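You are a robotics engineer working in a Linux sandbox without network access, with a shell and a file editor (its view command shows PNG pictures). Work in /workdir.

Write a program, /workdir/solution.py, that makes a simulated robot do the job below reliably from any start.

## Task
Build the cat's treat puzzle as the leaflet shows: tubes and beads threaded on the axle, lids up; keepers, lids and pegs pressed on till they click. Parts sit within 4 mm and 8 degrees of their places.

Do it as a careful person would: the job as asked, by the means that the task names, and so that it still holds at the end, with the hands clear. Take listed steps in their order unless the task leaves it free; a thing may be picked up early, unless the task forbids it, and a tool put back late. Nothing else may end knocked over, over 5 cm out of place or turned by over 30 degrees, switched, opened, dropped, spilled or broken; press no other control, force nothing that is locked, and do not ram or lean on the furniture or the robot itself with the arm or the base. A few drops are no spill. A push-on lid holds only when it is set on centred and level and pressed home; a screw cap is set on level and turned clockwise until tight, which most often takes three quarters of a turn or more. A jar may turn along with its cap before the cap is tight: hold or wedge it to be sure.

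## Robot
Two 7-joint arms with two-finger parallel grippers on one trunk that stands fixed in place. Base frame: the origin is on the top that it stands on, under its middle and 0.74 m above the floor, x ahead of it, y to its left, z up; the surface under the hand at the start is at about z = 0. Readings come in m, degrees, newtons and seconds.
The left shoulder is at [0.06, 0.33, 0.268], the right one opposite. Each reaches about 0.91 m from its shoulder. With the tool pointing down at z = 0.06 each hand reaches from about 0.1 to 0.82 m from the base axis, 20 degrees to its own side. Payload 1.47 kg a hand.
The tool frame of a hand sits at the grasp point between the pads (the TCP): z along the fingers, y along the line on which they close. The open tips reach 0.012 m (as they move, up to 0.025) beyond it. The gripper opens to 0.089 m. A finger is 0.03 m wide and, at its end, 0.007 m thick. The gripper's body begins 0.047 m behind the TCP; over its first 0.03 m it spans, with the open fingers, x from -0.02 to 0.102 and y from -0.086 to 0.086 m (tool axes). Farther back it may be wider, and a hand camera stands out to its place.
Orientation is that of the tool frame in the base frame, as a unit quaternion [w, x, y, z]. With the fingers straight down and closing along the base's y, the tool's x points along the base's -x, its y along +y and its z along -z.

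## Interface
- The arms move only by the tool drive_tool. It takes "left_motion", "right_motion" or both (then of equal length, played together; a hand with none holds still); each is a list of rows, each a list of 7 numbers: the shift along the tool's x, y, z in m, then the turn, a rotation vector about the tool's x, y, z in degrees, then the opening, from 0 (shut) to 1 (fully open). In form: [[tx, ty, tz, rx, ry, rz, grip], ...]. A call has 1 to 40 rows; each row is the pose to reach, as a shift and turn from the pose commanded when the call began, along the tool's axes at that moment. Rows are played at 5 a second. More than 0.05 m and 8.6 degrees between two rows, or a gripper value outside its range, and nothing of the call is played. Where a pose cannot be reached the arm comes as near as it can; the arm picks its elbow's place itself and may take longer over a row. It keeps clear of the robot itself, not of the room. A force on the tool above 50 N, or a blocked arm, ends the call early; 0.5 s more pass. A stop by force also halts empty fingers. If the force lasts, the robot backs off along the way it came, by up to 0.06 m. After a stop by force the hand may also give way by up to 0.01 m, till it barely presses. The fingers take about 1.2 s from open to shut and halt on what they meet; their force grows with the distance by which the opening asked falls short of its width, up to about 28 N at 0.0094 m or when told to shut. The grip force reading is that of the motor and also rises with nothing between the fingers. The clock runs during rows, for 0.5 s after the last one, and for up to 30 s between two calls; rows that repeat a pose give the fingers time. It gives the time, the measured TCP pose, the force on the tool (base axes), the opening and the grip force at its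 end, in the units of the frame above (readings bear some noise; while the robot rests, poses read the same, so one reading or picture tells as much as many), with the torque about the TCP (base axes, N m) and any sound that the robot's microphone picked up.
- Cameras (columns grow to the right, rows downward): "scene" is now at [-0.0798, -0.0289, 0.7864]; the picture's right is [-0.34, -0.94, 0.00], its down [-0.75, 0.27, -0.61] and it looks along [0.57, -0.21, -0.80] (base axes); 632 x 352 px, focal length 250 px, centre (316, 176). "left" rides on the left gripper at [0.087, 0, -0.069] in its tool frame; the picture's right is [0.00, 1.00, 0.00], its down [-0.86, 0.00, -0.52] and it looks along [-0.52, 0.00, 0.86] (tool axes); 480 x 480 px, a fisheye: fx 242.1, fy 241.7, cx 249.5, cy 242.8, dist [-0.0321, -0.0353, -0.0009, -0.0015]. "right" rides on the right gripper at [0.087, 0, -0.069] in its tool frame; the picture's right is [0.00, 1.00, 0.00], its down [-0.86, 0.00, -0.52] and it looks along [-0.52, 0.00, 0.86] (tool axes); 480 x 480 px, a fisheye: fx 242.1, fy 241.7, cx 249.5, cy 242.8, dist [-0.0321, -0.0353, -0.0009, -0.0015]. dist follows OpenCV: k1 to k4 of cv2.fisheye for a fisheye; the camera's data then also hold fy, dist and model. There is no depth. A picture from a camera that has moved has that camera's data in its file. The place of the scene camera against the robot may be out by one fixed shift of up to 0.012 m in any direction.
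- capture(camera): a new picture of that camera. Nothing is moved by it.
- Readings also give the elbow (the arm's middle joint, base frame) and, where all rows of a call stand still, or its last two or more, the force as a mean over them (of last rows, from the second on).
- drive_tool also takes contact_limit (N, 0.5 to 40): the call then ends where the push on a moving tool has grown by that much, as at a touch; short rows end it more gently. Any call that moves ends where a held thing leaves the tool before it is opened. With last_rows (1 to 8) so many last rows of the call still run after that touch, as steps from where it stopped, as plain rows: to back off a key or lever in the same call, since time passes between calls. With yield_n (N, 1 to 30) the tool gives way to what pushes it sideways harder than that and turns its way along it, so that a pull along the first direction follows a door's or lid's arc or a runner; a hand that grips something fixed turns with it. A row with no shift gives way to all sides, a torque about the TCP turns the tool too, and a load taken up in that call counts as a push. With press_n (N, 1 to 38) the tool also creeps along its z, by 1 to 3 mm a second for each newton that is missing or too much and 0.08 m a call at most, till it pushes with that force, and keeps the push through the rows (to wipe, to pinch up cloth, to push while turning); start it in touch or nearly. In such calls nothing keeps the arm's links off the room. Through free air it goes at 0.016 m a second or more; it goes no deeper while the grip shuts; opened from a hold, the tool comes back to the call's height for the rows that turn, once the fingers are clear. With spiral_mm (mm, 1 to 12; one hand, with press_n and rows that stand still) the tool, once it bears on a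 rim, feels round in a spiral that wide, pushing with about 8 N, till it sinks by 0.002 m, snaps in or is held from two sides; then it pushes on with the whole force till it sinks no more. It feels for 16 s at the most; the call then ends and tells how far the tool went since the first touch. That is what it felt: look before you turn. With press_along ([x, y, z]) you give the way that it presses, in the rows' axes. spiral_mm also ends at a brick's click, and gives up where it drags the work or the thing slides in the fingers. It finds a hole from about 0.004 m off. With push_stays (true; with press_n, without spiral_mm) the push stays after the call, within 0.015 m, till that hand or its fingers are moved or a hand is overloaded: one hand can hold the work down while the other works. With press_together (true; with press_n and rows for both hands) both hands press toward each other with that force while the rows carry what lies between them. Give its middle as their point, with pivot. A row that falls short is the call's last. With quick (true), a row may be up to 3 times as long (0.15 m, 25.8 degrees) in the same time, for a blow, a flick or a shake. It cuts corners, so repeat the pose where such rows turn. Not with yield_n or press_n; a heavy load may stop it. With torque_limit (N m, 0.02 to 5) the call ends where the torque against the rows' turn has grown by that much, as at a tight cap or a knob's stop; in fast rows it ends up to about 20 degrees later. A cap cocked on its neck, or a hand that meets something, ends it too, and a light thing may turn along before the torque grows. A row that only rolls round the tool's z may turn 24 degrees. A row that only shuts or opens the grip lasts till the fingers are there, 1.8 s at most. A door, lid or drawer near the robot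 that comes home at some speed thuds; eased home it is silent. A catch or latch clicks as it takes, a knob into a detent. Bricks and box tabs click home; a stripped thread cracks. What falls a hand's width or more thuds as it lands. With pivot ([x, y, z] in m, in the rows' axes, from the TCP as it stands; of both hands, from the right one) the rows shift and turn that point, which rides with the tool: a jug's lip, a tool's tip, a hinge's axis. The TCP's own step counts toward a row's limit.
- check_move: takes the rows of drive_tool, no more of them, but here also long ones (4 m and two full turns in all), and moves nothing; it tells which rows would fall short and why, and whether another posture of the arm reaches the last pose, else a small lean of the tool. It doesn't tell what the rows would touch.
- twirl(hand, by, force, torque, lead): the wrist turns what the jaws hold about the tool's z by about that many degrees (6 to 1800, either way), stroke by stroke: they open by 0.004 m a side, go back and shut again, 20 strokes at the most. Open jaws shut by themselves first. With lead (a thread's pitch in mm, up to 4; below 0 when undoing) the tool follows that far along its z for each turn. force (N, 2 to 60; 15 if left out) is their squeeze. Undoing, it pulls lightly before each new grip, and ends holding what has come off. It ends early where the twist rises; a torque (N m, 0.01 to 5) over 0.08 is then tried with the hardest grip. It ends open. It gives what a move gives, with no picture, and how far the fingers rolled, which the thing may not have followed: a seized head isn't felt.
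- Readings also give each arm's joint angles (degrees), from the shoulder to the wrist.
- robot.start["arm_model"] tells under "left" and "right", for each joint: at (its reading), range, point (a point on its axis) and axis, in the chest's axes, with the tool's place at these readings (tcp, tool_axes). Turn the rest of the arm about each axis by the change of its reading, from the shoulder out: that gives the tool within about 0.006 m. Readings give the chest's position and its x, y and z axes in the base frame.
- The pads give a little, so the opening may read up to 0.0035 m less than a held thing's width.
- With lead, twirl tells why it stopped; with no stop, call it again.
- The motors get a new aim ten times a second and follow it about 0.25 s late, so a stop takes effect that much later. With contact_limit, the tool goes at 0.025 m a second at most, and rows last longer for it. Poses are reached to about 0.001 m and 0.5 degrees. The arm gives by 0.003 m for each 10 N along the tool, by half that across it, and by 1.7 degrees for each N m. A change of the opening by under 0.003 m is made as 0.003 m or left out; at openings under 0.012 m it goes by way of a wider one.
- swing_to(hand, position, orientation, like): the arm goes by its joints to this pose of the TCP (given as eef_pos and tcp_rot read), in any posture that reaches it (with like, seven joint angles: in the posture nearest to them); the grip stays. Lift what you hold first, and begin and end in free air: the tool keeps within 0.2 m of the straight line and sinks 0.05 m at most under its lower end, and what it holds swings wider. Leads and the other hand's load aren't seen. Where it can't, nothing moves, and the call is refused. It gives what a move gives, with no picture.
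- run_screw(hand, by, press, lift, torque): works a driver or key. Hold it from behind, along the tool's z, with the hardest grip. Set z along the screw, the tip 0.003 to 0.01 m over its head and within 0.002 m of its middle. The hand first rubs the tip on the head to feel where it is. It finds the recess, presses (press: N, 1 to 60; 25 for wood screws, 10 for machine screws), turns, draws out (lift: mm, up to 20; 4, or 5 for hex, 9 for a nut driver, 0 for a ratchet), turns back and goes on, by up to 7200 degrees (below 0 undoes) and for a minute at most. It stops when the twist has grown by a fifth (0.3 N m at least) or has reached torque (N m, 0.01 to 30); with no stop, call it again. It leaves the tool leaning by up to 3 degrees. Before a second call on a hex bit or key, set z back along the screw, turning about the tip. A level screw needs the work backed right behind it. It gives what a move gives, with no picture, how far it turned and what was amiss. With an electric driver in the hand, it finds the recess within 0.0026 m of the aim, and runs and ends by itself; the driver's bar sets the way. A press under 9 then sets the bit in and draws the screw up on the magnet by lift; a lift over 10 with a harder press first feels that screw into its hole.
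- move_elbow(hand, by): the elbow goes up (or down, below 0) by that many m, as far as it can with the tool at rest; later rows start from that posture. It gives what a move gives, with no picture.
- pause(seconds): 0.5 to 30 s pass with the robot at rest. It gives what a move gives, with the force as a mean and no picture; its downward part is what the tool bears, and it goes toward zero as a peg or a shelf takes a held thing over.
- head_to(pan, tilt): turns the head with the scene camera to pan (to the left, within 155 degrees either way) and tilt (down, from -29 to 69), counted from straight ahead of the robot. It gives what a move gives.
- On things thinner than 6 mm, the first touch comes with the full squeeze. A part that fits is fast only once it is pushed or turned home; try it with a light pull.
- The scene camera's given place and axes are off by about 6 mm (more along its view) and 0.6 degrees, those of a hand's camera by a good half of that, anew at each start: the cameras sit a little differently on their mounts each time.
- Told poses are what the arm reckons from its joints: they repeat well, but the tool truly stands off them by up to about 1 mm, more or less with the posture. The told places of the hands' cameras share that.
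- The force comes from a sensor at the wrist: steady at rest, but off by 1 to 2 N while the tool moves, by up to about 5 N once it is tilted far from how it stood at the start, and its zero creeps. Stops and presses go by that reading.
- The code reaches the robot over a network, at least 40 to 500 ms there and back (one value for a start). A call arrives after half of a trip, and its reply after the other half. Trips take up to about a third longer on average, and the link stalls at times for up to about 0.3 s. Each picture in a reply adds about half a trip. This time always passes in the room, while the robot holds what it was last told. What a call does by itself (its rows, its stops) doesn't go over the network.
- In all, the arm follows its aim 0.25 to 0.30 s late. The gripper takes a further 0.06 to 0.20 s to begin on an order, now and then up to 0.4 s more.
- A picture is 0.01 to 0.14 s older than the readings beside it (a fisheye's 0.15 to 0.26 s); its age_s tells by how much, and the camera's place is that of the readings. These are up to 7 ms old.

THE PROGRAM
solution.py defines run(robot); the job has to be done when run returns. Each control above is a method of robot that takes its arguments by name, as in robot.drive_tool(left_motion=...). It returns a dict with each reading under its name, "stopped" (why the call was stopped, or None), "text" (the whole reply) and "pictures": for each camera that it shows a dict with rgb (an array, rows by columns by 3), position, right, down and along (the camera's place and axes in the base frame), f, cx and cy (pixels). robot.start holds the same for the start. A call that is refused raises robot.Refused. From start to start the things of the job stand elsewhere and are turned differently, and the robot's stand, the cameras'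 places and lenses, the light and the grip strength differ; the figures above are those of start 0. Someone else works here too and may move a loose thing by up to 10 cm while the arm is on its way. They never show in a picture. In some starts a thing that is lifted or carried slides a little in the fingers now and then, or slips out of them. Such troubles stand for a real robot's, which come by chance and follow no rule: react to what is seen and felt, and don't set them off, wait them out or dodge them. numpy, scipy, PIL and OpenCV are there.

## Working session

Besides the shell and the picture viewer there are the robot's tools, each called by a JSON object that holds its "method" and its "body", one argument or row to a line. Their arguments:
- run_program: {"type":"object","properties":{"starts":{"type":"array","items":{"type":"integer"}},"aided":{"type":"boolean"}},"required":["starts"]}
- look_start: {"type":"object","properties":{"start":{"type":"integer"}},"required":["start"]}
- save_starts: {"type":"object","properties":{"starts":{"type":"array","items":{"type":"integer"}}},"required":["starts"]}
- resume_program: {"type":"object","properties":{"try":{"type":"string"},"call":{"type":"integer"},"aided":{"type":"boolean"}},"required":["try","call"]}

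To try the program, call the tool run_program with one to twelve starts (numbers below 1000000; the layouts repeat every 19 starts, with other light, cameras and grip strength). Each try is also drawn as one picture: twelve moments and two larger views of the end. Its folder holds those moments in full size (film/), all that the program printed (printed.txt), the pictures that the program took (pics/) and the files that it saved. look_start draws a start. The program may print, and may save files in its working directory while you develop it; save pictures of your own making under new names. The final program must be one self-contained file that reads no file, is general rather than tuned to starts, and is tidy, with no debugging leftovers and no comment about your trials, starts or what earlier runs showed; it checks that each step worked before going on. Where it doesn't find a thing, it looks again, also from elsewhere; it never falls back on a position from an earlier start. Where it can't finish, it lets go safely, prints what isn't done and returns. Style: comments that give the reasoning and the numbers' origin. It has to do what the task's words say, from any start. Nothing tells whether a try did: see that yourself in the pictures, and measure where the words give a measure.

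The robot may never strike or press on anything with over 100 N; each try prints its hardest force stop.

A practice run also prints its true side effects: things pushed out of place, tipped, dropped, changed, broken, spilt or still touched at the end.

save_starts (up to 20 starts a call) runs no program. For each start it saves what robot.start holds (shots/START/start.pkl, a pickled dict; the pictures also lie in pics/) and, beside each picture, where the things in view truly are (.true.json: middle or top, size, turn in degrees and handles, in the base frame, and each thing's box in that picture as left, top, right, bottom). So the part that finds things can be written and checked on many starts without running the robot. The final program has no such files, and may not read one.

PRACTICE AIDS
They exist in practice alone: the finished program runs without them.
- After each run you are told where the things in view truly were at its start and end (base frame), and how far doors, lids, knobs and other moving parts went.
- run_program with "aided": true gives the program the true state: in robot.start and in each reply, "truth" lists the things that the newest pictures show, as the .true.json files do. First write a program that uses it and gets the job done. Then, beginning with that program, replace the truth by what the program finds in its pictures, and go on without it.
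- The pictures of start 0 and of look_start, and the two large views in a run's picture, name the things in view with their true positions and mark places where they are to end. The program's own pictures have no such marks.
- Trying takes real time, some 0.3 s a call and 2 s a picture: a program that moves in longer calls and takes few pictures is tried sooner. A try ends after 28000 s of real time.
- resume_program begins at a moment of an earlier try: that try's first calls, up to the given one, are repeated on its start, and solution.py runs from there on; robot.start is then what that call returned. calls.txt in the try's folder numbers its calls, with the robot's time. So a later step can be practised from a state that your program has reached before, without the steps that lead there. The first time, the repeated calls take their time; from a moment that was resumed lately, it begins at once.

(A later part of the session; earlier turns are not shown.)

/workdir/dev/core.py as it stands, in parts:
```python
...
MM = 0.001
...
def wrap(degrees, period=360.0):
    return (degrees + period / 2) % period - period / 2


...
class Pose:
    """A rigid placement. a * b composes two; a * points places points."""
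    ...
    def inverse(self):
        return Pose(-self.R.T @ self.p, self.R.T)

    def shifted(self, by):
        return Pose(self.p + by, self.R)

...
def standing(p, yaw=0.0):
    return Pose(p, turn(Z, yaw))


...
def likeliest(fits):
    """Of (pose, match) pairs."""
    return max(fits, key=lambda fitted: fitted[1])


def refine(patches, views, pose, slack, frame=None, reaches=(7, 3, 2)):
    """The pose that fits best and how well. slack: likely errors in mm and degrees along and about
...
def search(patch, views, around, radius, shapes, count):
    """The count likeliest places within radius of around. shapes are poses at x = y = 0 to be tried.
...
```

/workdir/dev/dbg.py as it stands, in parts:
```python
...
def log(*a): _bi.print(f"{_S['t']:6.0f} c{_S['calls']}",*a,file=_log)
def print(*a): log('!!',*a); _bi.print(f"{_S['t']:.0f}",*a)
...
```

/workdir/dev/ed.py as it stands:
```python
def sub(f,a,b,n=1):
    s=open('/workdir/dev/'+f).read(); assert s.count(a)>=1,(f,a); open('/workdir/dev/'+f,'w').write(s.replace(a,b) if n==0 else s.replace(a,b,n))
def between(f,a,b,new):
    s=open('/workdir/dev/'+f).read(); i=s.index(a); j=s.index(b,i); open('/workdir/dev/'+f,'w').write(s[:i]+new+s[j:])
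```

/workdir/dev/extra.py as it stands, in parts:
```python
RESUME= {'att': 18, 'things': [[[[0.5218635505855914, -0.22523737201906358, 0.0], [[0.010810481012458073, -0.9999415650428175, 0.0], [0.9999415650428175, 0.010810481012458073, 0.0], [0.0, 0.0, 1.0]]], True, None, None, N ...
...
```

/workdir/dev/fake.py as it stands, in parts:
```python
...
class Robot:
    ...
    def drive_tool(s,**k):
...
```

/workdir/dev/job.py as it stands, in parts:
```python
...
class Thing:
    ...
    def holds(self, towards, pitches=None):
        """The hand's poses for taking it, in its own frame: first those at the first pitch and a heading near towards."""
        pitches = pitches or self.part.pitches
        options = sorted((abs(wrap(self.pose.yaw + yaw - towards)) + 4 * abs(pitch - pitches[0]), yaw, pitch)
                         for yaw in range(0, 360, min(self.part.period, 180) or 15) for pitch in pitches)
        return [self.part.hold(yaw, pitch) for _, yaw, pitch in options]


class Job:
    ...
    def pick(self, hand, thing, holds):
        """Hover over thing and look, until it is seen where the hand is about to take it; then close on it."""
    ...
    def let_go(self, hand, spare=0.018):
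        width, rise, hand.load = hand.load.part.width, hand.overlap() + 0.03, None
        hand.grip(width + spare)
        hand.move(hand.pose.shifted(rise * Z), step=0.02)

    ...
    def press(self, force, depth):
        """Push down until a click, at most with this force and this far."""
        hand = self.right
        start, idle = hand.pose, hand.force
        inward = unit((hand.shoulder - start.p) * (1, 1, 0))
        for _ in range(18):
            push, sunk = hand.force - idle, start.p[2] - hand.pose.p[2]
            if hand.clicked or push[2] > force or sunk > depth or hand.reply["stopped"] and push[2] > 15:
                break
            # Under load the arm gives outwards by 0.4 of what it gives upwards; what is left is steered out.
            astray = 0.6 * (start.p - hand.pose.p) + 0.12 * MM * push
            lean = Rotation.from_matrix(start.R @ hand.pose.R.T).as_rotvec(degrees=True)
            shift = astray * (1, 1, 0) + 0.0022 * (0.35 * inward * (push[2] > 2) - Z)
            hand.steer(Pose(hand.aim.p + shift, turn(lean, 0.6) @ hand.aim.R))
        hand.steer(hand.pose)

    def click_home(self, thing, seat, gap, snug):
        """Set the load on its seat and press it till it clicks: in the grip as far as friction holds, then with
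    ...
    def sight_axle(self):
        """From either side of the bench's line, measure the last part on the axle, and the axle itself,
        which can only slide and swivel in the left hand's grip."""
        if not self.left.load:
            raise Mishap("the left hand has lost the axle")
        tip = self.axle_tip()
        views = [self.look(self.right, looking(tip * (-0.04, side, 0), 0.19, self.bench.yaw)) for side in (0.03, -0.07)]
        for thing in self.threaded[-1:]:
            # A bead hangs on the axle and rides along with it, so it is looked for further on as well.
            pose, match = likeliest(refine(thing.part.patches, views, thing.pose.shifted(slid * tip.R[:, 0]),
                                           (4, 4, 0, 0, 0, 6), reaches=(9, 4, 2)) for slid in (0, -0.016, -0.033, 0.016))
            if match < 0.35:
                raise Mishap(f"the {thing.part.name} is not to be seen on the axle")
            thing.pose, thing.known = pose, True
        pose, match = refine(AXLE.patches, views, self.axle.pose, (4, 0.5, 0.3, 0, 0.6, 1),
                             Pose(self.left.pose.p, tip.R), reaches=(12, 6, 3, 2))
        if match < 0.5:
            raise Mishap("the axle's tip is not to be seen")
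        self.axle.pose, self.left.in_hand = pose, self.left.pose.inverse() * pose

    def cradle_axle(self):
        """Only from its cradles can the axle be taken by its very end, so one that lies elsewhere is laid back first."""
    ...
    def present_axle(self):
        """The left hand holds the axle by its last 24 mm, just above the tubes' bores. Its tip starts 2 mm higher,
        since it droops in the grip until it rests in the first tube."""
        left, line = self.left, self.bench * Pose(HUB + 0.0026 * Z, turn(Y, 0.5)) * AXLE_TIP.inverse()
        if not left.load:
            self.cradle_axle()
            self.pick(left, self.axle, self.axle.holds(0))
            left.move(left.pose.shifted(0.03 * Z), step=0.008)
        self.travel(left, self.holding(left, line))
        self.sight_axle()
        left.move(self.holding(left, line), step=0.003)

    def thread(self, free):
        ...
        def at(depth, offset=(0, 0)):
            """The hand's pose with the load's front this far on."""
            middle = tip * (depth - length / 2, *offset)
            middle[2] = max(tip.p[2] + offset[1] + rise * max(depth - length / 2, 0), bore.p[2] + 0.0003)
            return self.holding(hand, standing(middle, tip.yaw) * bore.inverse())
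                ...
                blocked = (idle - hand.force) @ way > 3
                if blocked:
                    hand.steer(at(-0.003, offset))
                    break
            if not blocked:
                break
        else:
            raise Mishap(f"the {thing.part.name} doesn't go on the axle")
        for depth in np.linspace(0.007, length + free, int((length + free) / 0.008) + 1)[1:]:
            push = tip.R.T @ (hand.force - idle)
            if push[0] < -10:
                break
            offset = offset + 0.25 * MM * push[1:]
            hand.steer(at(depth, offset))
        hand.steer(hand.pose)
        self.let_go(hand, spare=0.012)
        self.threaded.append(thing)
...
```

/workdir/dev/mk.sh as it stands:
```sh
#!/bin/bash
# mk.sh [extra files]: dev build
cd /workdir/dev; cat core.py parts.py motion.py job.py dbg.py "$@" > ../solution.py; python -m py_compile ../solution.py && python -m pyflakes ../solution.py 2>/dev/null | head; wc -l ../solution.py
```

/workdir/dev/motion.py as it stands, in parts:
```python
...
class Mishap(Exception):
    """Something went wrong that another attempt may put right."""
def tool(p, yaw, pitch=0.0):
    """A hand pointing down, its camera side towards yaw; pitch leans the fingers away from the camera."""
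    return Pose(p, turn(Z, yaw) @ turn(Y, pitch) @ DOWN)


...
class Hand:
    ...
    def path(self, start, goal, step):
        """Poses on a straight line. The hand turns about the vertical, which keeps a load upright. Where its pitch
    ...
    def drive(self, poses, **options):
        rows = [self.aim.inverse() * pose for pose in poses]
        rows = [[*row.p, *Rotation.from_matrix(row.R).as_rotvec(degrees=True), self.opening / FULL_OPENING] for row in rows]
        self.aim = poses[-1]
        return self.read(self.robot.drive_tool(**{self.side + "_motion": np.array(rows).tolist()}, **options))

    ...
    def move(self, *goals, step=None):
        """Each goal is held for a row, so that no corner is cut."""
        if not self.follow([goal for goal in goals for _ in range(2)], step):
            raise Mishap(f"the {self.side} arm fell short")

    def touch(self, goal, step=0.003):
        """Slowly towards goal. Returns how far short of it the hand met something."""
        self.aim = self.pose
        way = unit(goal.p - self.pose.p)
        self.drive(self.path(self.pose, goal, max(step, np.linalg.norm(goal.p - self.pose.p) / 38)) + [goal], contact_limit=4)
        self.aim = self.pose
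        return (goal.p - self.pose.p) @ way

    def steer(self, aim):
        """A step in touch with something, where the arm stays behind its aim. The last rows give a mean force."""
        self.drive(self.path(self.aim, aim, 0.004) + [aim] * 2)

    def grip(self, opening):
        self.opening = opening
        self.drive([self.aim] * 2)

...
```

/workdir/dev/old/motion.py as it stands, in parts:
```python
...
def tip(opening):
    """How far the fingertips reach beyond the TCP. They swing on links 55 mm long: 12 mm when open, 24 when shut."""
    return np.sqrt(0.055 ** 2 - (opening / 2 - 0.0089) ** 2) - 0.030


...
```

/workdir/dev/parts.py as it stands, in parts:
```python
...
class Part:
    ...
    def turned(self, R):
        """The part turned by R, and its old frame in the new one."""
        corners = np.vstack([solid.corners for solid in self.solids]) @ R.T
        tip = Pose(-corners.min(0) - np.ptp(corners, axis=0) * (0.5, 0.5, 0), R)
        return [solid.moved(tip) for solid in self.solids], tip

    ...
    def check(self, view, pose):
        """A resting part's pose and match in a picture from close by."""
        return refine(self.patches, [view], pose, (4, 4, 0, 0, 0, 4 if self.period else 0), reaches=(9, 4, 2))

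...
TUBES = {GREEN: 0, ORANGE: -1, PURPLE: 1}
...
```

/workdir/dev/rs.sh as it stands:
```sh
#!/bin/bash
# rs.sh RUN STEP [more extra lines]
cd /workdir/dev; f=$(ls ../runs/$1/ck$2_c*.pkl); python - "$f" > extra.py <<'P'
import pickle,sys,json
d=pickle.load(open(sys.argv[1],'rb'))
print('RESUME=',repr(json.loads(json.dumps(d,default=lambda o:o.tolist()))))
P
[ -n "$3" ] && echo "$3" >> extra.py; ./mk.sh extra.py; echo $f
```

```bash
cd /workdir/dev; cat > e8.py <<'E'
from ed import *
sub('parts.py','''        """A resting part's pose and match in a picture from close by."""
        return refine(self.patches, [view], pose, (4, 4, 0, 0, 0, 4 if self.period else 0), reaches=(9, 4, 2))''',
'''        """A resting part's pose and match in a picture from close by. The hand looks along a tube's hubs,
        which then don't stand out from it, so nothing tells how that is turned."""
        spin = 4 if self.period and self not in TUBES else 0
        return refine(self.patches, [view], pose, (4, 4, 0, 0, 0, spin), reaches=(9, 4, 2))''')
sub('job.py','''        self.axle.pose, self.left.in_hand = pose, self.left.pose.inverse() * pose
''','''        self.axle.pose, self.left.in_hand = pose, self.left.pose.inverse() * pose
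        return views
''')
sub('job.py','''        self.sight_axle()
        self.pick(self.right, thing, thing.holds(ready.yaw, (-20,))[:1])
''','''        views = self.sight_axle()
        pose, match = likeliest(refine(part.patches, views, standing(thing.pose.p, thing.pose.yaw + by), (4, 4, 0, 0, 0, 8))
                                for by in (0, -10, 10))
        if match > 0.7:
            thing.pose = pose
        self.pick(self.right, thing, thing.holds(ready.yaw, (-20,))[:1])
''')
between('job.py','        for depth in np.linspace(0.007, length + free','        hand.steer(hand.pose)\n        self.let_go(hand, spare=0.012)\n        self.threaded','''        jams = 0
        for depth in np.linspace(0.007, length + free, int((length + free) / 0.008) + 1)[1:]:
            push = tip.R.T @ (hand.force - idle)
            offset = offset + 0.25 * MM * push[1:]
            # Sliding takes under 3 N. A part that is held askew jams, but squares itself once the fingers let it.
            if push[0] < -7:
                jams += 1
                hand.steer(hand.pose)
                hand.grip(thing.part.width + 0.004)
                hand.grip(0)
            if jams > 3:
                hand.steer(at(-0.018, offset))
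                raise Mishap(f"the {thing.part.name} jams on the axle")
            hand.steer(at(depth, offset))
''')
E
python e8.py; ./mk.sh; cat > t77.py <<'E'
import glob,re,numpy as np
# largest push along the axle while sliding, per threading
out=[]
for f in sorted(glob.glob('/workdir/runs/02[2-7]_start*/log.txt')):
    cur=[]; step=''
    for l in open(f):
        if 'STEP' in l:
            if cur and 'thread' in step: out.append((f.split('/')[-2],step.split()[3],np.round(cur[-9:],0).astype(int)))
            cur=[]; step=l
        m=re.search(r'steer .* F \[(.*?)\] M',l)
        if m: cur.append(-float(m[1].split()[1]))
for o in out:
    if o[2].max()>2: print(*o)
print(len(out))
E
python t77.py
```

```text
1968 ../solution.py
022_start11 13 [ 0 -1  0  0 -1  0  0  3  2]
022_start20 13 [0 0 0 0 0 0 0 5 3]
022_start21 13 [0 0 0 0 0 0 0 5 3]
023_start19 13 [0 0 1 0 1 0 0 5 3]
023_start22 13 [0 0 0 0 0 3 3 3 2]
024_start22 8 [4 5 5 3 5 4 4 4 1]
024_start22 13 [ 0  0  0  0  0 -1  1  4  2]
024_start24 13 [0 0 0 0 0 0 0 6 3]
024_start25 13 [1 1 1 0 1 0 0 4 3]
025_start19 13 [0 0 0 0 0 0 0 4 3]
025_start20 13 [0 0 0 0 0 0 0 3 2]
025_start26 13 [0 1 1 1 1 1 1 5 3]
027_start27 13 [ 0 -1  0  3  6  6  6  6  0]
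027_start28 13 [ 0  0  0  0  0  0  4 11  4]
027_start29 13 [0 0 0 0 0 0 0 4 2]
027_start30 10 [ 6  5  4  5  4  4  3  4 -1]
027_start30 13 [ 0  0  0 -1 -1  0 -1  4  2]
027_start31 13 [0 0 1 0 1 0 0 4 3]
100
```

```bash
cd /workdir/dev; python - <<'E'
from ed import *
sub('job.py','# Sliding takes under 3 N.','# Sliding takes 6 N at most.')
sub('job.py','if push[0] < -7:','if push[0] < -8:')
E
./rs.sh 027_start28 13 "STOP_AT=17
_h=Thing.holds
def _holds(s,towards,pitches=None):
    if pitches==(-20,) and s.part is ORANGE and _S['att']==13: log('yaw',_err(ORANGE,s.pose)); s.pose=standing(s.pose.p,s.pose.yaw+10)
    return _h(s,towards,pitches)
Thing.holds=_holds"
```

```text
1975 ../solution.py
../runs/027_start28/ck13_c318.pkl
```

{"method": "resume_program", "body": {
  "try": "027_start28",
  "call": 318,
  "aided": true
}}

```text
start 28: the program ran to its end; ended at 820 s after 93 calls; force stops 2, the hardest at 50 N; side effects: cz axle is still touched; cz tube0 is still touched; cz upright1 is still touched; picture: runs/028_start28/film.png
truly, at the start (base frame, m): cat puzzle base middle [0.538, -0.211, 0.021], turned 70.0 degrees; upright middle [0.449, -0.631, 0.072], turned 92.0 degrees; upright middle [0.529, -0.629, 0.072], turned -88.0 degrees; axle middle [0.541, 0.043, 0.023], turned -8.0 degrees; orange treat tube middle [0.552, 0.122, 0.052], turned 82.0 degrees; green treat tube middle [0.453, 0.135, 0.052], turned 82.0 degrees; purple treat tube middle [0.651, 0.109, 0.052], turned 82.0 degrees; spacer bead middle [0.639, -0.635, 0.018], turned 92.0 degrees; spacer bead middle [0.637, -0.575, 0.018], turned 92.0 degrees; paw cup middle [0.634, -0.485, 0.025], turned 92.0 degrees; axle keeper middle [0.446, -0.561, 0.016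], turned 92.0 degrees; axle keeper middle [0.526, -0.559, 0.016], turned 92.0 degrees; tube lid middle [0.663, 0.198, 0.015], turned 82.0 degrees; tube lid middle [0.564, 0.211, 0.015], turned 82.0 degrees; tube lid middle [0.465, 0.224, 0.015], turned 82.0 degrees; maze peg middle [0.435, -0.506, 0.03], turned 92.0 degrees
truly, at the end (base frame, m): cat puzzle base middle [0.538, -0.211, 0.021], turned 70.0 degrees; upright middle [0.452, -0.303, 0.079], turned 70.0 degrees; upright middle [0.53, -0.085, 0.079], turned -110.0 degrees; axle middle [0.317, 0.272, 0.064], turned -80.0 degrees; orange treat tube middle [0.458, 0.138, 0.103], turned -131.0 degrees; green treat tube middle [0.319, 0.257, 0.044], turned 100.0 degrees; purple treat tube middle [0.306, 0.331, 0.044], turned 100.0 degrees; spacer bead middle [0.313, 0.294, 0.063], turned 6.0 degrees; spacer bead middle [0.331, 0.192, 0.062], turned -160.0 degrees; paw cup middle [0.634, -0.485, 0.025], turned 92.0 degrees; axle keeper middle [0.446, -0.561, 0.016], turned 92.0 degrees; axle keeper middle [0.526, -0.559, 0.016], turned 92.0 degrees; tube lid middle [0.663, 0.198, 0.015], turned 82.0 degrees; tube lid middle [0.564, 0.211, 0.015], turned 82.0 degrees; tube lid middle [0.465, 0.224, 0.015], turned 82.0 degrees; maze peg middle [0.435, -0.507, 0.03], turned 92.0 degrees
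704 thread_tube: the orange tube is not where it seemed to be, or out of reach
766 thread_tube: the orange tube doesn't get to its place
770 thread_tube: the right arm fell short
772 thread_tube: the right arm fell short
775 thread_tube: the right arm fell short
778 thread_tube: the right arm fell short
781 thread_tube: the right arm was stopped on its way
784 thread_tube: the right arm fell short
787 thread_tube: the right arm fell short
790 thread_tube: the right arm was stopped on its way
793 retire: the right arm fell short
796 retire: the right arm was stopped on its way
799 retire: the right arm fell short
802 retire: the right arm was stopped on its way
805 retire: the right arm fell short
807 retire: the right arm fell short
810 retire: the right arm was stopped on its way
814 retire: the right arm fell short
817 retire: the right arm fell short
820 retire: the right arm fell short
820 The hands are not clear.
820 Not done: orange tube, centring the axle, letting go of the axle, hanging the axle, spacing the tubes, first keeper, second keeper, lid on the orange tube, lid on the green tube, lid on the purple tube, peg 1, peg 2, peg 3, peg 4, cup
820 end 93 calls 313 pics
```

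```bash
cd /workdir/dev; ./lg 028_start28 0 60 '.' 70 190
```

```text
c0 STEP 13 thread_tube orange tube
c0 pick right orange tube w 40 room 50.0 heading 82 lean 0 tips z 40.1 snags 0 [0. 0. 56.]
c4 pic 301 r pick<take_by<take<thread_tube
c4 truth cat puzzle base [0.538, -0.211, 0.021] yaw 70.0 tilt 0
c4 truth upright [0.452, -0.303, 0.079] yaw 70.0 tilt 0
c4 truth upright [0.529, -0.086, 0.079] yaw -110.0 tilt 0
c4 truth axle [0.317, 0.272, 0.064] yaw -80.0 tilt 1
c4 truth orange treat tube [0.552, 0.122, 0.052] yaw 82.0 tilt 0
c4 truth green treat tube [0.32, 0.257, 0.044] yaw 100.0 tilt 0
c4 truth purple treat tube [0.306, 0.331, 0.044] yaw 100.0 tilt 0
c4 truth spacer bead [0.313, 0.294, 0.063] yaw 10.0 tilt 90
c4 truth spacer bead [0.331, 0.192, 0.062] yaw -162.0 tilt 91
c4 truth paw cup [0.634, -0.485, 0.025] yaw 92.0 tilt 0
c4 truth axle keeper [0.446, -0.561, 0.016] yaw 92.0 tilt 0
c4 truth axle keeper [0.526, -0.559, 0.016] yaw 92.0 tilt 0
c4 truth tube lid [0.663, 0.198, 0.015] yaw 82.0 tilt 0
c4 truth tube lid [0.564, 0.211, 0.015] yaw 82.0 tilt 0
c4 truth tube lid [0.465, 0.224, 0.015] yaw 82.0 tilt 0
c4 truth maze peg [0.435, -0.507, 0.03] yaw 92.0 tilt 0
c4 fit check orange tube d [-0.3 0.6 0. ] [0. 0. 0.] m 0.99 vs truth [-0. 0.4 0. 0.4]
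c6 touch close_on<pick<take_by< short 0.6 [552.5 122.3 64.6] F [-0.2 0.3 0.4]
c7 grip 0.000 w 0.04 F [0. 0.4 0.7] J [30 51 19 70 -18 61 -31]
c9 STOP row 16 (right hand): touch mu None drive<touch<set_down<thread_tube
c9 touch set_down<thread_tube short 50.0 [345. 108.9 56.6] F [-0.5 0.2 1.1]
c10 grip 0.058 w 0.0575 F [-0.3 0.4 -0.1] J [31 27 28 116 -19 42 -30]
c15 pic 302 r sight_axle<thread_tube
c15 truth orange treat tube [0.444, 0.146, 0.028] yaw 78.0 tilt 90
c19 pic 303 r sight_axle<thread_tube
c19 fit sight_axle axle d [0. -0.8 -0.7] [0.3 0.1 -0.1] m 0.96 true z [0.057, 0.07] vs truth [-0.6 0.2 -0.7 0.1] tip [337. 156.5 61.7]
c19 yaw tilt 90 vs truth [-98.7 -37. 16. 22. ]
c19 pick right orange tube w 40 room 20.9 heading 110 lean 20 tips z 28.4 snags 0 [0. 0. 56.]
c23 pic 304 r pick<thread_tube
c23 fit check orange tube d [7.5 -0.9 0. ] [0. 0. 0.] m 0.06 tilt 90 vs truth [-91.2 -37.9 16. 32. ]
c23 !! thread_tube: the orange tube is not where it seemed to be, or out of reach
c27 pic 305 r overlook<sweep<track_down<find_again<stand_up<thread_tube
c30 pic 306 r overlook<sweep<track_down<find_again<stand_up<thread_tube
c30 find orange tube 0.42 t44 z13 tilt 90 [5.8 -0.8 16.6 -0.9]
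c30 find orange tube#1 0.91 t0 z8 tilt 90 [0.1 -0.2 -0.2 -89.7]
c30 identified orange tube#1 [444.1 145.8 8. ] -12 tilt 0
c34 pic 307 r overlook<examine<track_down<find_again<stand_up<thread_tube
c38 pic 308 r overlook<examine<track_down<find_again<stand_up<thread_tube
c38 find orange tube
c38 find orange tube#1 0.82 t0 z8 tilt 90 [-0.1 -0.5 -0.2 -89.9] 0.82 t0 z8 tilt 90 [-0.1 -0.5 -0.2 -89.9]
c38 identified orange tube#1 [443.9 145.5 8. ] -12 tilt 0
c38 fit check lid d [-0.3 -0.3 0. ] [0. 0. 1.2] m 1.00 vs truth [-0. 0.2 -0.5 0.3]
c38 fit check lid d [-0.7 -0.2 0. ] [0. 0. 0.8] m 1.00 vs truth [-0.4 0.3 -0.5 -0.1]
c38 fit check lid d [-0.5 -0.1 0. ] [0. 0. 1.4] m 1.00 vs truth [-0.1 -0.1 -0.5 0. ]
c38 fit check lid d [-0.7 -0. 0. ] [0. 0. 1.8] m 1.00 vs truth [-0.3 -0. -0.5 0.4]
c38 pick right orange tube#1 w 56 room 13.1 heading -12 lean 20 tips z 9.5 snags 658 [20. -4.2 26.9]
c42 pic 309 r pick<take_by<stand_up<thread_tube
c42 fit check orange tube#1 d [-0.4 -0.2 0. ] [0. 0. 0.4] m 0.82 tilt 90 vs truth [-0.5 -0.7 -0.2 -89.5]
c44 touch close_on<pick<take_by< short -0.5 [463.4 141.2 34.4] F [-0.2 0.3 0.5]
c45 grip 0.000 w 0.0575 F [-0.4 0.5 0.6] J [29 54 24 72 -2 67 57]
c45 spot right orange tube [453. 135.3 8. ] -140 heading 130 for
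c46 STOP row 25 (right hand): the arm was blocked (forearm on someth None drive<follow<carry<travel<set_down<stand_up<thread_tube [-15. 76. 69. 88. -0. 59. -89.] [-3. -22. -34. 165. 22. 49. 
c48 pic 310 r carry<travel<set_down<stand_up<thread_tube
c48 truth orange treat tube [0.452, 0.133, 0.094] yaw -135.0 tilt 11
c48 load orange tube slid [0. 0. 0.] refit [0. -0. -0.] m 0.78 tilt 11 vs truth [0. -0.3 -0.5 -8.4]
c49 STOP row 5 (right hand): the arm was blocked (upper arm on somet None drive<follow<carry<travel<set_down<stand_up<thread_tube [-15. 74. 67. 88. 4. 59. -99.] [-3. -22. -34. 165. 22. 49. -
c51 pic 311 r carry<travel<set_down<stand_up<thread_tube
c51 truth orange treat tube [0.456, 0.136, 0.1] yaw -132.0 tilt 4
c51 load orange tube slid [0. 0. 0.] refit [-0.5 0.6 -0.2] m 0.68 tilt 4 vs truth [-0.6 -0.5 0.3 -9.4]
c54 pic 312 r carry<travel<set_down<stand_up<thread_tube
c54 truth orange treat tube [0.457, 0.138, 0.105] yaw -131.0 tilt 1
c54 load orange tube slid [0. 0. 0.] refit [-0.6 0.8 -0.1] m 0.72 vs truth [0.3 0. 0.1 -9. ]
c55 STOP row 5 (right hand): the arm was blocked; the commanded pose None drive<follow<carry<travel<set_down<stand_up<thread_tube [-17. 75. 69. 90. 5. 59. -101.] [-3. -22. -34. 165. 22. 49. 
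c57 pic 313 r carry<travel<set_down<stand_up<thread_tube
c57 truth orange treat tube [0.449, 0.132, 0.105] yaw -131.0 tilt 2
c57 load orange tube slid [0. 0. 0.] refit [-0.4 0.6 -0.1] m 0.75 vs truth [0.2 0.2 -0.2 -8.8]
c57 !! thread_tube: the orange tube doesn't get to its place
... 1 more
```

View /workdir/runs/028_start28/film.png

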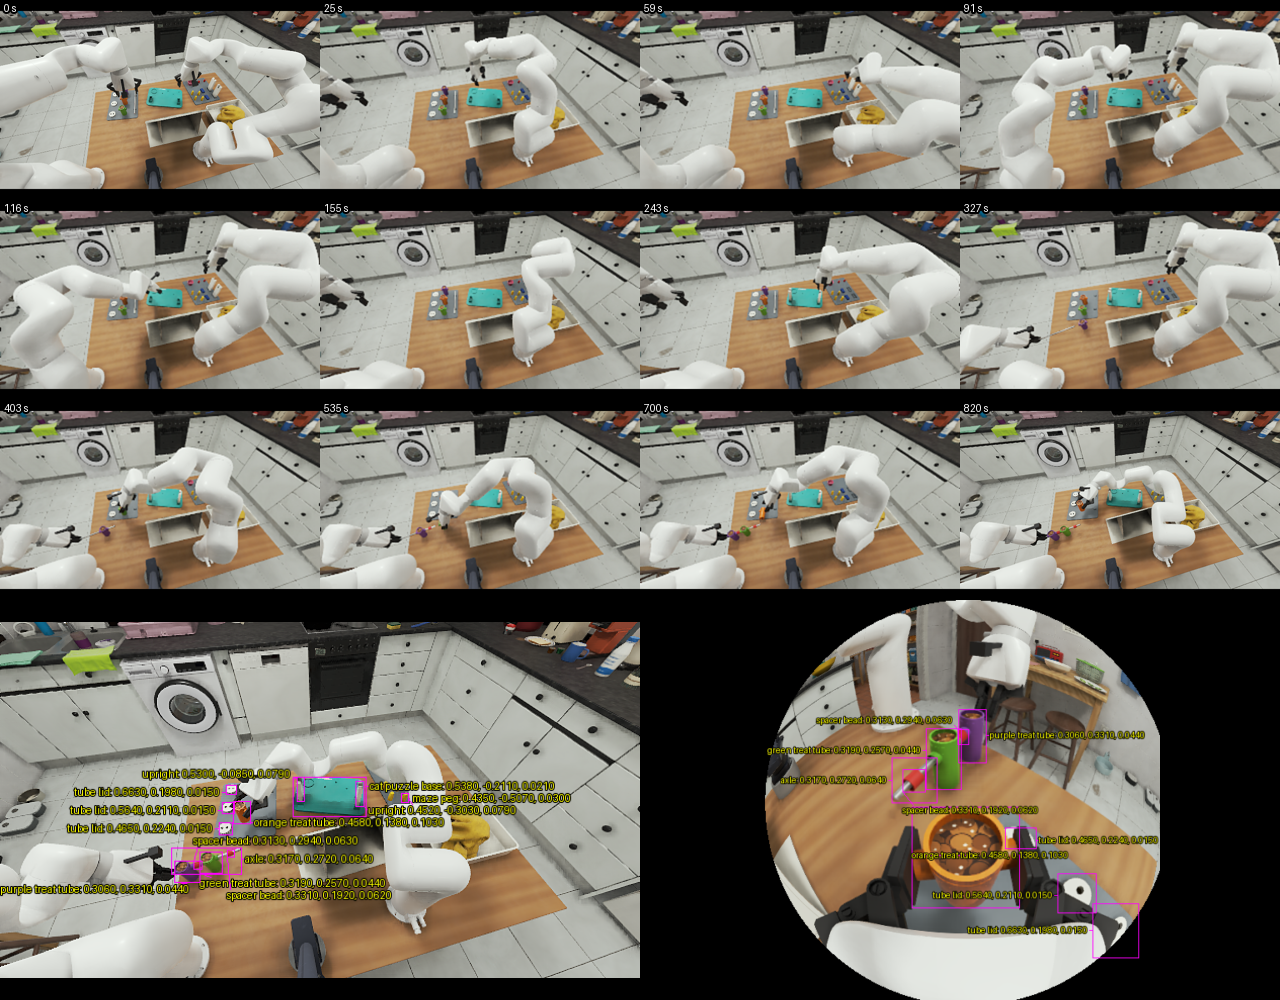

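```bash
cd /workdir/dev; sed -n '322,345p' ../runs/028_start28/calls.txt | cut -c1-200; ./lg 027_start31 322 345 '^(?!.*truth (?!orange))' 30 170; grep -c . ../runs/028_start28/calls.txt; ls ../runs/028_start28/film
```

```text
322 666.7 s capture
323 667.8 s drive_tool
324 671.6 s drive_tool
325 673.2 s drive_tool
326 684.0 s drive_tool
327 687.8 s drive_tool
328 689.2 s drive_tool
329 691.0 s drive_tool
330 693.3 s drive_tool
331 694.5 s drive_tool
332 695.8 s pause
333 695.9 s capture
334 697.9 s drive_tool
335 698.9 s drive_tool
336 700.2 s pause
337 700.3 s capture
338 702.2 s drive_tool
339 703.2 s drive_tool
340 704.5 s pause
341 704.6 s capture
342 706.5 s drive_tool
343 709.4 s drive_tool
344 710.7 s pause
345 710.8 s capture
c324 pic 54 r pick<take_by<take<thread_tube
c326 touch close_on<pick<take_by< short -0.0 [543.7 105.6 64. ] F [0.6 -0.4 0.1]
c327 grip 0.000 w 0.04 F [0.7 -0.5 0.4] J [29 47 18 78 -16 58 -44]
c329 STOP row 16 (right hand): touch mu None drive<touch<set_down<thread_tube
c329 touch set_down<thread_tube short 50.1 [325. 108.4 56.4] F [0.5 -0.8 0.6]
c330 grip 0.058 w 0.0584 F [0.8 -0.5 -0.5] J [35 24 25 118 -16 40 -30]
c332 HEARD thud drive<follow<travel<sight_axle<thread_tube
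c335 pic 55 r sight_axle<thread_tube
c335 truth orange treat tube [0.429, 0.152, 0.028] yaw 105.0 tilt 90
c339 pic 56 r sight_axle<thread_tube
c339 pick right orange tube w 40 room 17.1 heading 100 lean 20 tips z 28.4 snags 0 [0. 0. 56.]
c343 pic 57 r pick<thread_tube
c343 !! thread_tube: the orange tube is not where it seemed to be, or out of reach
411
00_0s.png
01_25s.png
02_59s.png
03_91s.png
04_116s.png
05_155s.png
06_243s.png
07_327s.png
08_403s.png
09_535s.png
10_700s.png
11_820s.png
```

```bash
cd /workdir; cat > solution.py <<'E'
import numpy as np, cv2
def run(robot):
    s=robot.start
    print({k:s[k] for k in ('time','right_eef_pos','right_tcp_rot','right_joint angles','right_gripper_width','right_elbow')})
    for k in range(4):
        r=robot.capture(camera='right' if k%2 else 'scene')
        print(r.get('time'),[(t['centre'],t['tilt']) for t in r['truth'] if 'orange' in t['name']])
        robot.pause(seconds=1)
E
```

```text
(no output)
```

{"method": "resume_program", "body": {
  "try": "028_start28",
  "call": 329,
  "aided": true
}}

```text
start 28: the program ran to its end; ended at 698 s after 8 calls; force stops 0; side effects: cz axle is still touched; cz tube2 is still touched; picture: runs/029_start28/film.png
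truly, at the start (base frame, m): cat puzzle base middle [0.538, -0.211, 0.021], turned 70.0 degrees; upright middle [0.449, -0.631, 0.072], turned 92.0 degrees; upright middle [0.529, -0.629, 0.072], turned -88.0 degrees; axle middle [0.541, 0.043, 0.023], turned -8.0 degrees; orange treat tube middle [0.552, 0.122, 0.052], turned 82.0 degrees; green treat tube middle [0.453, 0.135, 0.052], turned 82.0 degrees; purple treat tube middle [0.651, 0.109, 0.052], turned 82.0 degrees; spacer bead middle [0.639, -0.635, 0.018], turned 92.0 degrees; spacer bead middle [0.637, -0.575, 0.018], turned 92.0 degrees; paw cup middle [0.634, -0.485, 0.025], turned 92.0 degrees; axle keeper middle [0.446, -0.561, 0.016], turned 92.0 degrees; axle keeper middle [0.526, -0.559, 0.016], turned 92.0 degrees; tube lid middle [0.663, 0.198, 0.015], turned 82.0 degrees; tube lid middle [0.564, 0.211, 0.015], turned 82.0 degrees; tube lid middle [0.465, 0.224, 0.015], turned 82.0 degrees; maze peg middle [0.435, -0.506, 0.03], turned 92.0 degrees
truly, at the end (base frame, m): cat puzzle base middle [0.538, -0.211, 0.021], turned 70.0 degrees; upright middle [0.452, -0.303, 0.079], turned 70.0 degrees; upright middle [0.529, -0.086, 0.079], turned -110.0 degrees; axle middle [0.317, 0.272, 0.064], turned -80.0 degrees; orange treat tube middle [0.445, 0.127, 0.028], turned 91.0 degrees; green treat tube middle [0.32, 0.257, 0.044], turned 100.0 degrees; purple treat tube middle [0.306, 0.331, 0.044], turned 100.0 degrees; spacer bead middle [0.313, 0.294, 0.063], turned -163.0 degrees; spacer bead middle [0.331, 0.192, 0.062], turned -161.0 degrees; paw cup middle [0.634, -0.485, 0.025], turned 92.0 degrees; axle keeper middle [0.446, -0.561, 0.016], turned 92.0 degrees; tube lid middle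 [0.663, 0.198, 0.015], turned 82.0 degrees; tube lid middle [0.564, 0.211, 0.015], turned 82.0 degrees; tube lid middle [0.465, 0.224, 0.015], turned 82.0 degrees; maze peg middle [0.435, -0.507, 0.03], turned 92.0 degrees; maze peg middle [0.453, -0.454, 0.03], turned 92.0 degrees
{'time': 691.0, 'right_eef_pos': [0.3442, 0.1088, 0.1423], 'right_tcp_rot': [0.002, 0.643, 0.766, 0.002], 'right_joint angles': [27.7, 17.7, 31.8, 112.3, -11.8, 53.0, -34.5], 'right_gripper_width': 0.0575, 'right_elbow': [0.163, -0.244, 0.5339]}
None [([0.353, 0.11, 0.133], 0)]
None [([0.445, 0.127, 0.028], 90)]
None [([0.445, 0.127, 0.028], 90)]
None [([0.445, 0.127, 0.028], 90)]
```

```bash
cd /workdir; cat > solution.py <<'E'
import numpy as np, cv2
def run(robot):
    s=robot.start
    print({k:s[k] for k in ('time','right_eef_pos','right_gripper_width','right_wrist_force')})
    for k in range(9):
        r=robot.capture(camera='right')
        print([(t['centre'],t['tilt']) for t in r['truth'] if 'orange' in t['name']])
        q=robot.pause(seconds=0.5) if k<3 else robot.drive_tool(right_motion=[[0,0,-0.015,0,0,0,0.058/0.0887]])
        print(q['time'],q['right_eef_pos'],q['right_wrist_force'])
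E
```

```text
(no output)
```

{"method": "resume_program", "body": {
  "try": "028_start28",
  "call": 328,
  "aided": true
}}

```text
start 28: the program ran to its end; ended at 699 s after 18 calls; force stops 0; side effects: cz axle is still touched; cz tube0 is still touched; picture: runs/030_start28/film.png
truly, at the start (base frame, m): cat puzzle base middle [0.538, -0.211, 0.021], turned 70.0 degrees; upright middle [0.449, -0.631, 0.072], turned 92.0 degrees; upright middle [0.529, -0.629, 0.072], turned -88.0 degrees; axle middle [0.541, 0.043, 0.023], turned -8.0 degrees; orange treat tube middle [0.552, 0.122, 0.052], turned 82.0 degrees; green treat tube middle [0.453, 0.135, 0.052], turned 82.0 degrees; purple treat tube middle [0.651, 0.109, 0.052], turned 82.0 degrees; spacer bead middle [0.639, -0.635, 0.018], turned 92.0 degrees; spacer bead middle [0.637, -0.575, 0.018], turned 92.0 degrees; paw cup middle [0.634, -0.485, 0.025], turned 92.0 degrees; axle keeper middle [0.446, -0.561, 0.016], turned 92.0 degrees; axle keeper middle [0.526, -0.559, 0.016], turned 92.0 degrees; tube lid middle [0.663, 0.198, 0.015], turned 82.0 degrees; tube lid middle [0.564, 0.211, 0.015], turned 82.0 degrees; tube lid middle [0.465, 0.224, 0.015], turned 82.0 degrees; maze peg middle [0.435, -0.506, 0.03], turned 92.0 degrees
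truly, at the end (base frame, m): cat puzzle base middle [0.538, -0.211, 0.021], turned 70.0 degrees; upright middle [0.452, -0.303, 0.079], turned 70.0 degrees; upright middle [0.529, -0.086, 0.079], turned -110.0 degrees; axle middle [0.317, 0.272, 0.064], turned -80.0 degrees; orange treat tube middle [0.353, 0.109, 0.137], turned 100.0 degrees; green treat tube middle [0.32, 0.257, 0.044], turned 100.0 degrees; purple treat tube middle [0.306, 0.331, 0.044], turned 100.0 degrees; spacer bead middle [0.313, 0.294, 0.063], turned -39.0 degrees; spacer bead middle [0.331, 0.192, 0.062], turned -161.0 degrees; paw cup middle [0.634, -0.485, 0.025], turned 92.0 degrees; axle keeper middle [0.446, -0.561, 0.016], turned 92.0 degrees; axle keeper middle [0.526, -0.559, 0.016], turned 92.0 degrees; tube lid middle [0.663, 0.198, 0.015], turned 82.0 degrees; tube lid middle [0.564, 0.211, 0.015], turned 82.0 degrees; tube lid middle [0.465, 0.224, 0.015], turned 82.0 degrees; maze peg middle [0.435, -0.507, 0.03], turned 92.0 degrees
{'time': 689.2, 'right_eef_pos': [0.345, 0.1087, 0.0565], 'right_gripper_width': 0.0575, 'right_wrist_force': [-0.3, 0.4, -0.1]}
[([0.354, 0.11, 0.047], 1)]
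690.4 [0.345, 0.1087, 0.0565] [-0.1, 0.3, 0.0]
[([0.354, 0.11, 0.047], 1)]
691.7 [0.345, 0.1087, 0.0565] [-0.2, 0.5, -0.1]
[([0.354, 0.11, 0.047], 1)]
692.9 [0.345, 0.1087, 0.0565] [-0.2, 0.4, -0.1]
[([0.354, 0.11, 0.047], 1)]
693.9 [0.3449, 0.1082, 0.0713] [-0.2, 0.4, -0.1]
[([0.354, 0.109, 0.062], 1)]
694.8 [0.3449, 0.108, 0.086] [0.0, 0.4, -0.1]
[([0.354, 0.109, 0.077], 1)]
695.8 [0.3443, 0.1079, 0.1007] [-0.2, 0.3, -0.4]
[([0.354, 0.11, 0.092], 0)]
696.7 [0.3447, 0.1086, 0.1163] [-0.1, 0.5, -0.1]
[([0.354, 0.11, 0.107], 0)]
697.8 [0.3445, 0.1085, 0.1322] [-0.2, 0.4, 0.0]
[([0.354, 0.11, 0.123], 0)]
698.8 [0.3437, 0.1082, 0.1467] [-0.1, 0.3, -0.2]
```

```bash
cd /workdir; ls runs/030_start28/pics | head -30; python - <<'E'
import cv2,glob,numpy as np
f=sorted(glob.glob('/workdir/runs/030_start28/pics/*right.png'))
ims=[cv2.resize(cv2.imread(p)[200:440,130:370],None,fx=2.5,fy=2.5,interpolation=cv2.INTER_CUBIC) for p in (f[-9],f[-1])]
cv2.imwrite('/workdir/v/a.png',np.hstack(ims))
E
```

```text
371_right.json
371_right.png
374_right.json
374_right.png
376_right.json
376_right.png
378_right.json
378_right.png
380_right.json
380_right.png
382_right.json
382_right.png
384_right.json
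384_right.png
386_right.json
386_right.png
388_right.json
388_right.png
```

View /workdir/v/a.png

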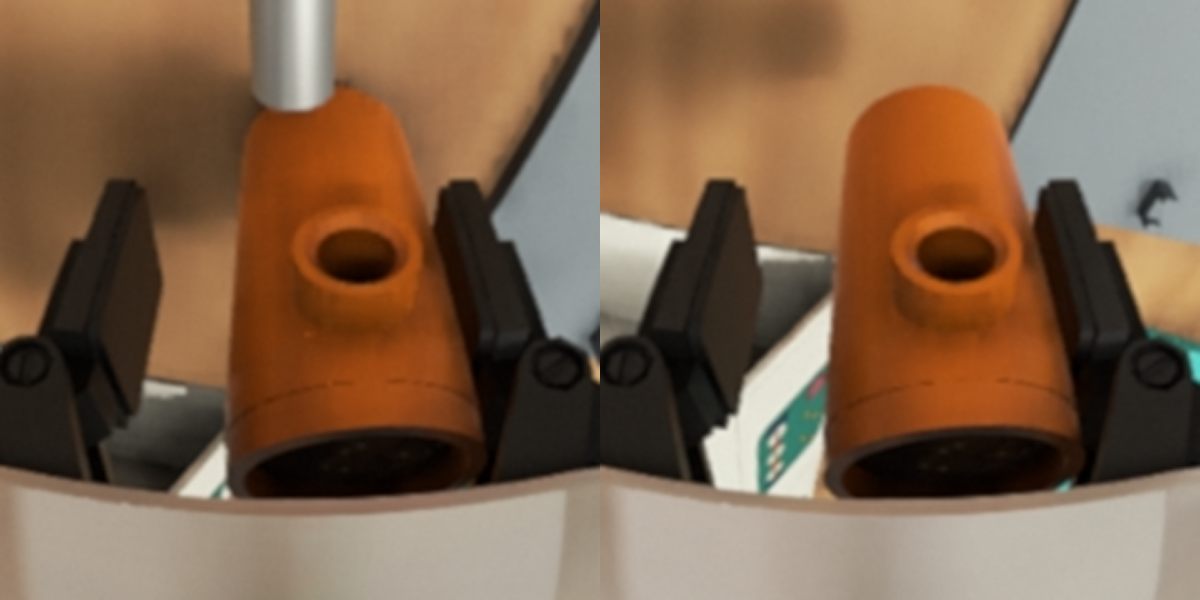

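```bash
cd /workdir; cat > solution.py <<'E'
import numpy as np
def run(robot):
    def go(label,rows,**k):
        q=robot.drive_tool(right_motion=[[*r[:6],r[6]/0.0887] for r in rows],**k); r=robot.capture(camera='right')
        t=[t for t in r['truth'] if 'orange' in t['name']][0]
        print(label,((np.array(t['centre'])-q['right_eef_pos'])*1000).round(),t['centre'][2],t['tilt'],t['yaw'],q['right_gripper_width'],q['right_wrist_force'])
    go('open',[[0,0,0,0,0,0,0.08]]*2)
    go('shut',[[0,0,0,0,0,0,0.0]]*2)
    go('open58',[[0,0,0,0,0,0,0.058]]*2)
    for k in range(5): go('down',[[0,0,0.002,0,0,0,0.058]]*3)
    go('up',[[0,0,-0.015,0,0,0,0.058]]*3)
E
```

```text
(no output)
```

{"method": "resume_program", "body": {
  "try": "028_start28",
  "call": 328,
  "aided": true
}}

```text
start 28: the program ran to its end; ended at 703 s after 18 calls; force stops 0; side effects: cz axle is still touched; picture: runs/031_start28/film.png
truly, at the start (base frame, m): cat puzzle base middle [0.538, -0.211, 0.021], turned 70.0 degrees; upright middle [0.449, -0.631, 0.072], turned 92.0 degrees; upright middle [0.529, -0.629, 0.072], turned -88.0 degrees; axle middle [0.541, 0.043, 0.023], turned -8.0 degrees; orange treat tube middle [0.552, 0.122, 0.052], turned 82.0 degrees; green treat tube middle [0.453, 0.135, 0.052], turned 82.0 degrees; purple treat tube middle [0.651, 0.109, 0.052], turned 82.0 degrees; spacer bead middle [0.639, -0.635, 0.018], turned 92.0 degrees; spacer bead middle [0.637, -0.575, 0.018], turned 92.0 degrees; paw cup middle [0.634, -0.485, 0.025], turned 92.0 degrees; axle keeper middle [0.446, -0.561, 0.016], turned 92.0 degrees; axle keeper middle [0.526, -0.559, 0.016], turned 92.0 degrees; tube lid middle [0.663, 0.198, 0.015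], turned 82.0 degrees; tube lid middle [0.564, 0.211, 0.015], turned 82.0 degrees; tube lid middle [0.465, 0.224, 0.015], turned 82.0 degrees; maze peg middle [0.435, -0.506, 0.03], turned 92.0 degrees
truly, at the end (base frame, m): cat puzzle base middle [0.538, -0.211, 0.021], turned 70.0 degrees; upright middle [0.452, -0.303, 0.079], turned 70.0 degrees; upright middle [0.529, -0.086, 0.079], turned -110.0 degrees; axle middle [0.317, 0.272, 0.064], turned -80.0 degrees; orange treat tube middle [0.353, 0.11, 0.044], turned 97.0 degrees; green treat tube middle [0.32, 0.257, 0.044], turned 100.0 degrees; purple treat tube middle [0.306, 0.331, 0.044], turned 100.0 degrees; spacer bead middle [0.313, 0.294, 0.063], turned 8.0 degrees; spacer bead middle [0.331, 0.192, 0.062], turned -161.0 degrees; tube lid middle [0.663, 0.198, 0.015], turned 82.0 degrees; tube lid middle [0.564, 0.211, 0.015], turned 82.0 degrees; tube lid middle [0.465, 0.224, 0.015], turned 82.0 degrees; maze peg middle [0.435, -0.507, 0.03], turned 92.0 degrees; maze peg middle [0.453, -0.454, 0.03], turned 92.0 degrees; cat puzzle board middle [0.554, 0.137, 0.012], turned 82.0 degrees; cat puzzle leaflet middle [0.252, -0.22, 0.133], turned 89.0 degrees
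open [ 20.   3. -13.] 0.044 0 99.0 0.0807 [-0.3, 0.4, 0.4]
shut [  1.   0. -13.] 0.044 0 98.0 0.04 [-0.2, 0.3, 0.7]
open58 [ 9.  1. -9.] 0.047 0 98.0 0.0575 [-0.2, 0.4, -0.1]
down [  9.   1. -11.] 0.044 0 98.0 0.0575 [-0.1, 0.4, 0.4]
down [ 9.  1. -9.] 0.044 0 98.0 0.0575 [-0.1, 0.5, 0.3]
down [ 9.  1. -7.] 0.044 0 98.0 0.0575 [0.0, 0.4, 0.3]
down [ 9.  1. -5.] 0.044 0 98.0 0.0575 [-0.1, 0.4, 0.5]
down [ 8.  1. -4.] 0.044 0 98.0 0.0575 [0.1, 0.6, 3.5]
up [  8.   2. -18.] 0.044 0 97.0 0.0575 [-0.2, 0.5, 0.3]
```

```bash
cd /workdir/dev; cat > x1.py <<'E'

def run(robot):
    import pickle
    robot.start=dict(robot.start); robot.start.update(RESUME['start'])
    h=Hand(robot,'right',None)
    def tube():
        t=[t for t in robot.capture(camera='right')['truth'] if 'orange' in t['name']][0]
        return np.array(t['centre']),t['yaw']
    def release():
        h.grip(0.058); c,yaw=tube(); off=(h.pose.inverse()*c)[1]*1000
        if abs(off)>4:
            h.touch(h.pose.shifted(-0.03*Z)); c,yaw=tube()
        return off,c,yaw
    off,c,yaw=release(); print('first',round(off))
    for z,pitch in ((56,0),(56,-20),(64,0),(70,0),(48,0)):
        out=[]
        for dy in (0,0,1,-1,3,6,0,-10):
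            g=tool((c[0],c[1],0.008+z*MM),wrap(yaw-90,180)+90+dy,pitch); h.aim=h.pose
            h.move(g.shifted(0.01*Z),g,step=0.01); h.grip(0); h.move(g.shifted(0.01*Z)); h.touch(g.shifted(-0.01*Z))
            off,c,yaw=release(); out.append(f'{dy}:{off:.0f}')
        print(z,pitch,*out)
E
./rs.sh 027_start28 13 >/dev/null; cat core.py parts.py motion.py extra.py x1.py > ../solution.py
```

```text
(no output)
```

{"method": "resume_program", "body": {
  "try": "028_start28",
  "call": 325,
  "aided": true
}}

```text
start 28: the program ran to its end; ended at 984 s after 244 calls; force stops 0; side effects: cz axle is still touched; picture: runs/032_start28/film.png
truly, at the start (base frame, m): cat puzzle base middle [0.538, -0.211, 0.021], turned 70.0 degrees; upright middle [0.449, -0.631, 0.072], turned 92.0 degrees; upright middle [0.529, -0.629, 0.072], turned -88.0 degrees; axle middle [0.541, 0.043, 0.023], turned -8.0 degrees; orange treat tube middle [0.552, 0.122, 0.052], turned 82.0 degrees; green treat tube middle [0.453, 0.135, 0.052], turned 82.0 degrees; purple treat tube middle [0.651, 0.109, 0.052], turned 82.0 degrees; spacer bead middle [0.639, -0.635, 0.018], turned 92.0 degrees; spacer bead middle [0.637, -0.575, 0.018], turned 92.0 degrees; paw cup middle [0.634, -0.485, 0.025], turned 92.0 degrees; axle keeper middle [0.446, -0.561, 0.016], turned 92.0 degrees; axle keeper middle [0.526, -0.559, 0.016], turned 92.0 degrees; tube lid middle [0.663, 0.198, 0.015], turned 82.0 degrees; tube lid middle [0.564, 0.211, 0.015], turned 82.0 degrees; tube lid middle [0.465, 0.224, 0.015], turned 82.0 degrees; maze peg middle [0.435, -0.506, 0.03], turned 92.0 degrees
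truly, at the end (base frame, m): cat puzzle base middle [0.538, -0.211, 0.021], turned 70.0 degrees; upright middle [0.529, -0.086, 0.079], turned -110.0 degrees; axle middle [0.317, 0.272, 0.064], turned -80.0 degrees; orange treat tube middle [0.577, 0.127, 0.052], turned 80.0 degrees; green treat tube middle [0.319, 0.257, 0.044], turned 100.0 degrees; purple treat tube middle [0.306, 0.331, 0.044], turned 100.0 degrees; spacer bead middle [0.313, 0.294, 0.063], turned 1.0 degrees; spacer bead middle [0.331, 0.192, 0.062], turned -160.0 degrees; paw cup middle [0.634, -0.485, 0.025], turned 92.0 degrees; axle keeper middle [0.446, -0.561, 0.016], turned 92.0 degrees; axle keeper middle [0.526, -0.559, 0.016], turned 92.0 degrees; tube lid middle [0.663, 0.198, 0.015], turned 82.0 degrees; tube lid middle [0.564, 0.211, 0.015], turned 82.0 degrees; tube lid middle [0.465, 0.224, 0.015], turned 82.0 degrees; cat puzzle board middle [0.554, 0.137, 0.012], turned 82.0 degrees
first 9
56 0 0:-0 0:-0 1:0 -1:-0 3:0 6:1 0:2 -10:-0
56 -20 0:-0 0:0 1:1 -1:-0 3:0 6:1 0:-0 -10:0
64 0 0:0 0:0 1:0 -1:-0 3:-0 6:-0 0:-0 -10:-0
70 0 0:-0 0:0 1:1 -1:1 3:1 6:-0 0:0 -10:0
48 0 0:0 0:1 1:-0 -1:-0 3:0 6:0 0:-0 -10:-0
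```

```bash
cd /workdir/dev; ./lg 027_start31 318 327 'fit|pick r' ; cat > x1.py <<'E'

def run(robot):
    robot.start=dict(robot.start); robot.start.update(RESUME['start'])
    h=Hand(robot,'right',None); rng=np.random.default_rng(1); log=open('log.txt','w',buffering=1)
    def tube():
        t=[t for t in robot.capture(camera='right')['truth'] if 'orange' in t['name']][0]
        return np.array(t['centre']),t['yaw']
    def release():
        h.grip(0.058); c,yaw=tube(); off=(h.pose.inverse()*c)[1]*1000
        if abs(off)>5:
            h.touch(h.pose.shifted(-0.03*Z)); h.move(h.pose.shifted(0.02*Z)); c,yaw=tube()
        return off,c,yaw
    h.opening=0.058; c,yaw=tube(); c0=c; n=0
    for k in range(160):
        d=rng.uniform(-1,1,5)*(1.2,1.5,1.5,1.5,0.7)
        if k==0: d=np.array([0,0.4,0.6,0.4,0])
        g=tool((c[0],c[1],0.064),wrap(yaw-90,180)+90+d[3],d[4])*Pose(d[:3]*(MM,MM,-MM)); h.aim=h.pose
        h.drive(h.path(h.pose,g,0.01)+[g]); h.grip(0); w=h.width
        off,c,yaw=release(); print(k,d.round(1),w,round(off),file=log)
        if abs(off)>5: n+=1; print(k,d.round(1),w,round(off))
    print('locks',n)
E
cat core.py parts.py motion.py extra.py x1.py > ../solution.py
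```

```text
c320 pick right orange tube w 40 room 50.2 heading 93 lean 0 tips z 40.1 snags 0 [0. 0. 56.]
c324 fit check orange tube d [0.2 0. 0. ] [0. 0. 2.1] m 1.00 vs truth [0.4 -0. 0. 2.6]
```

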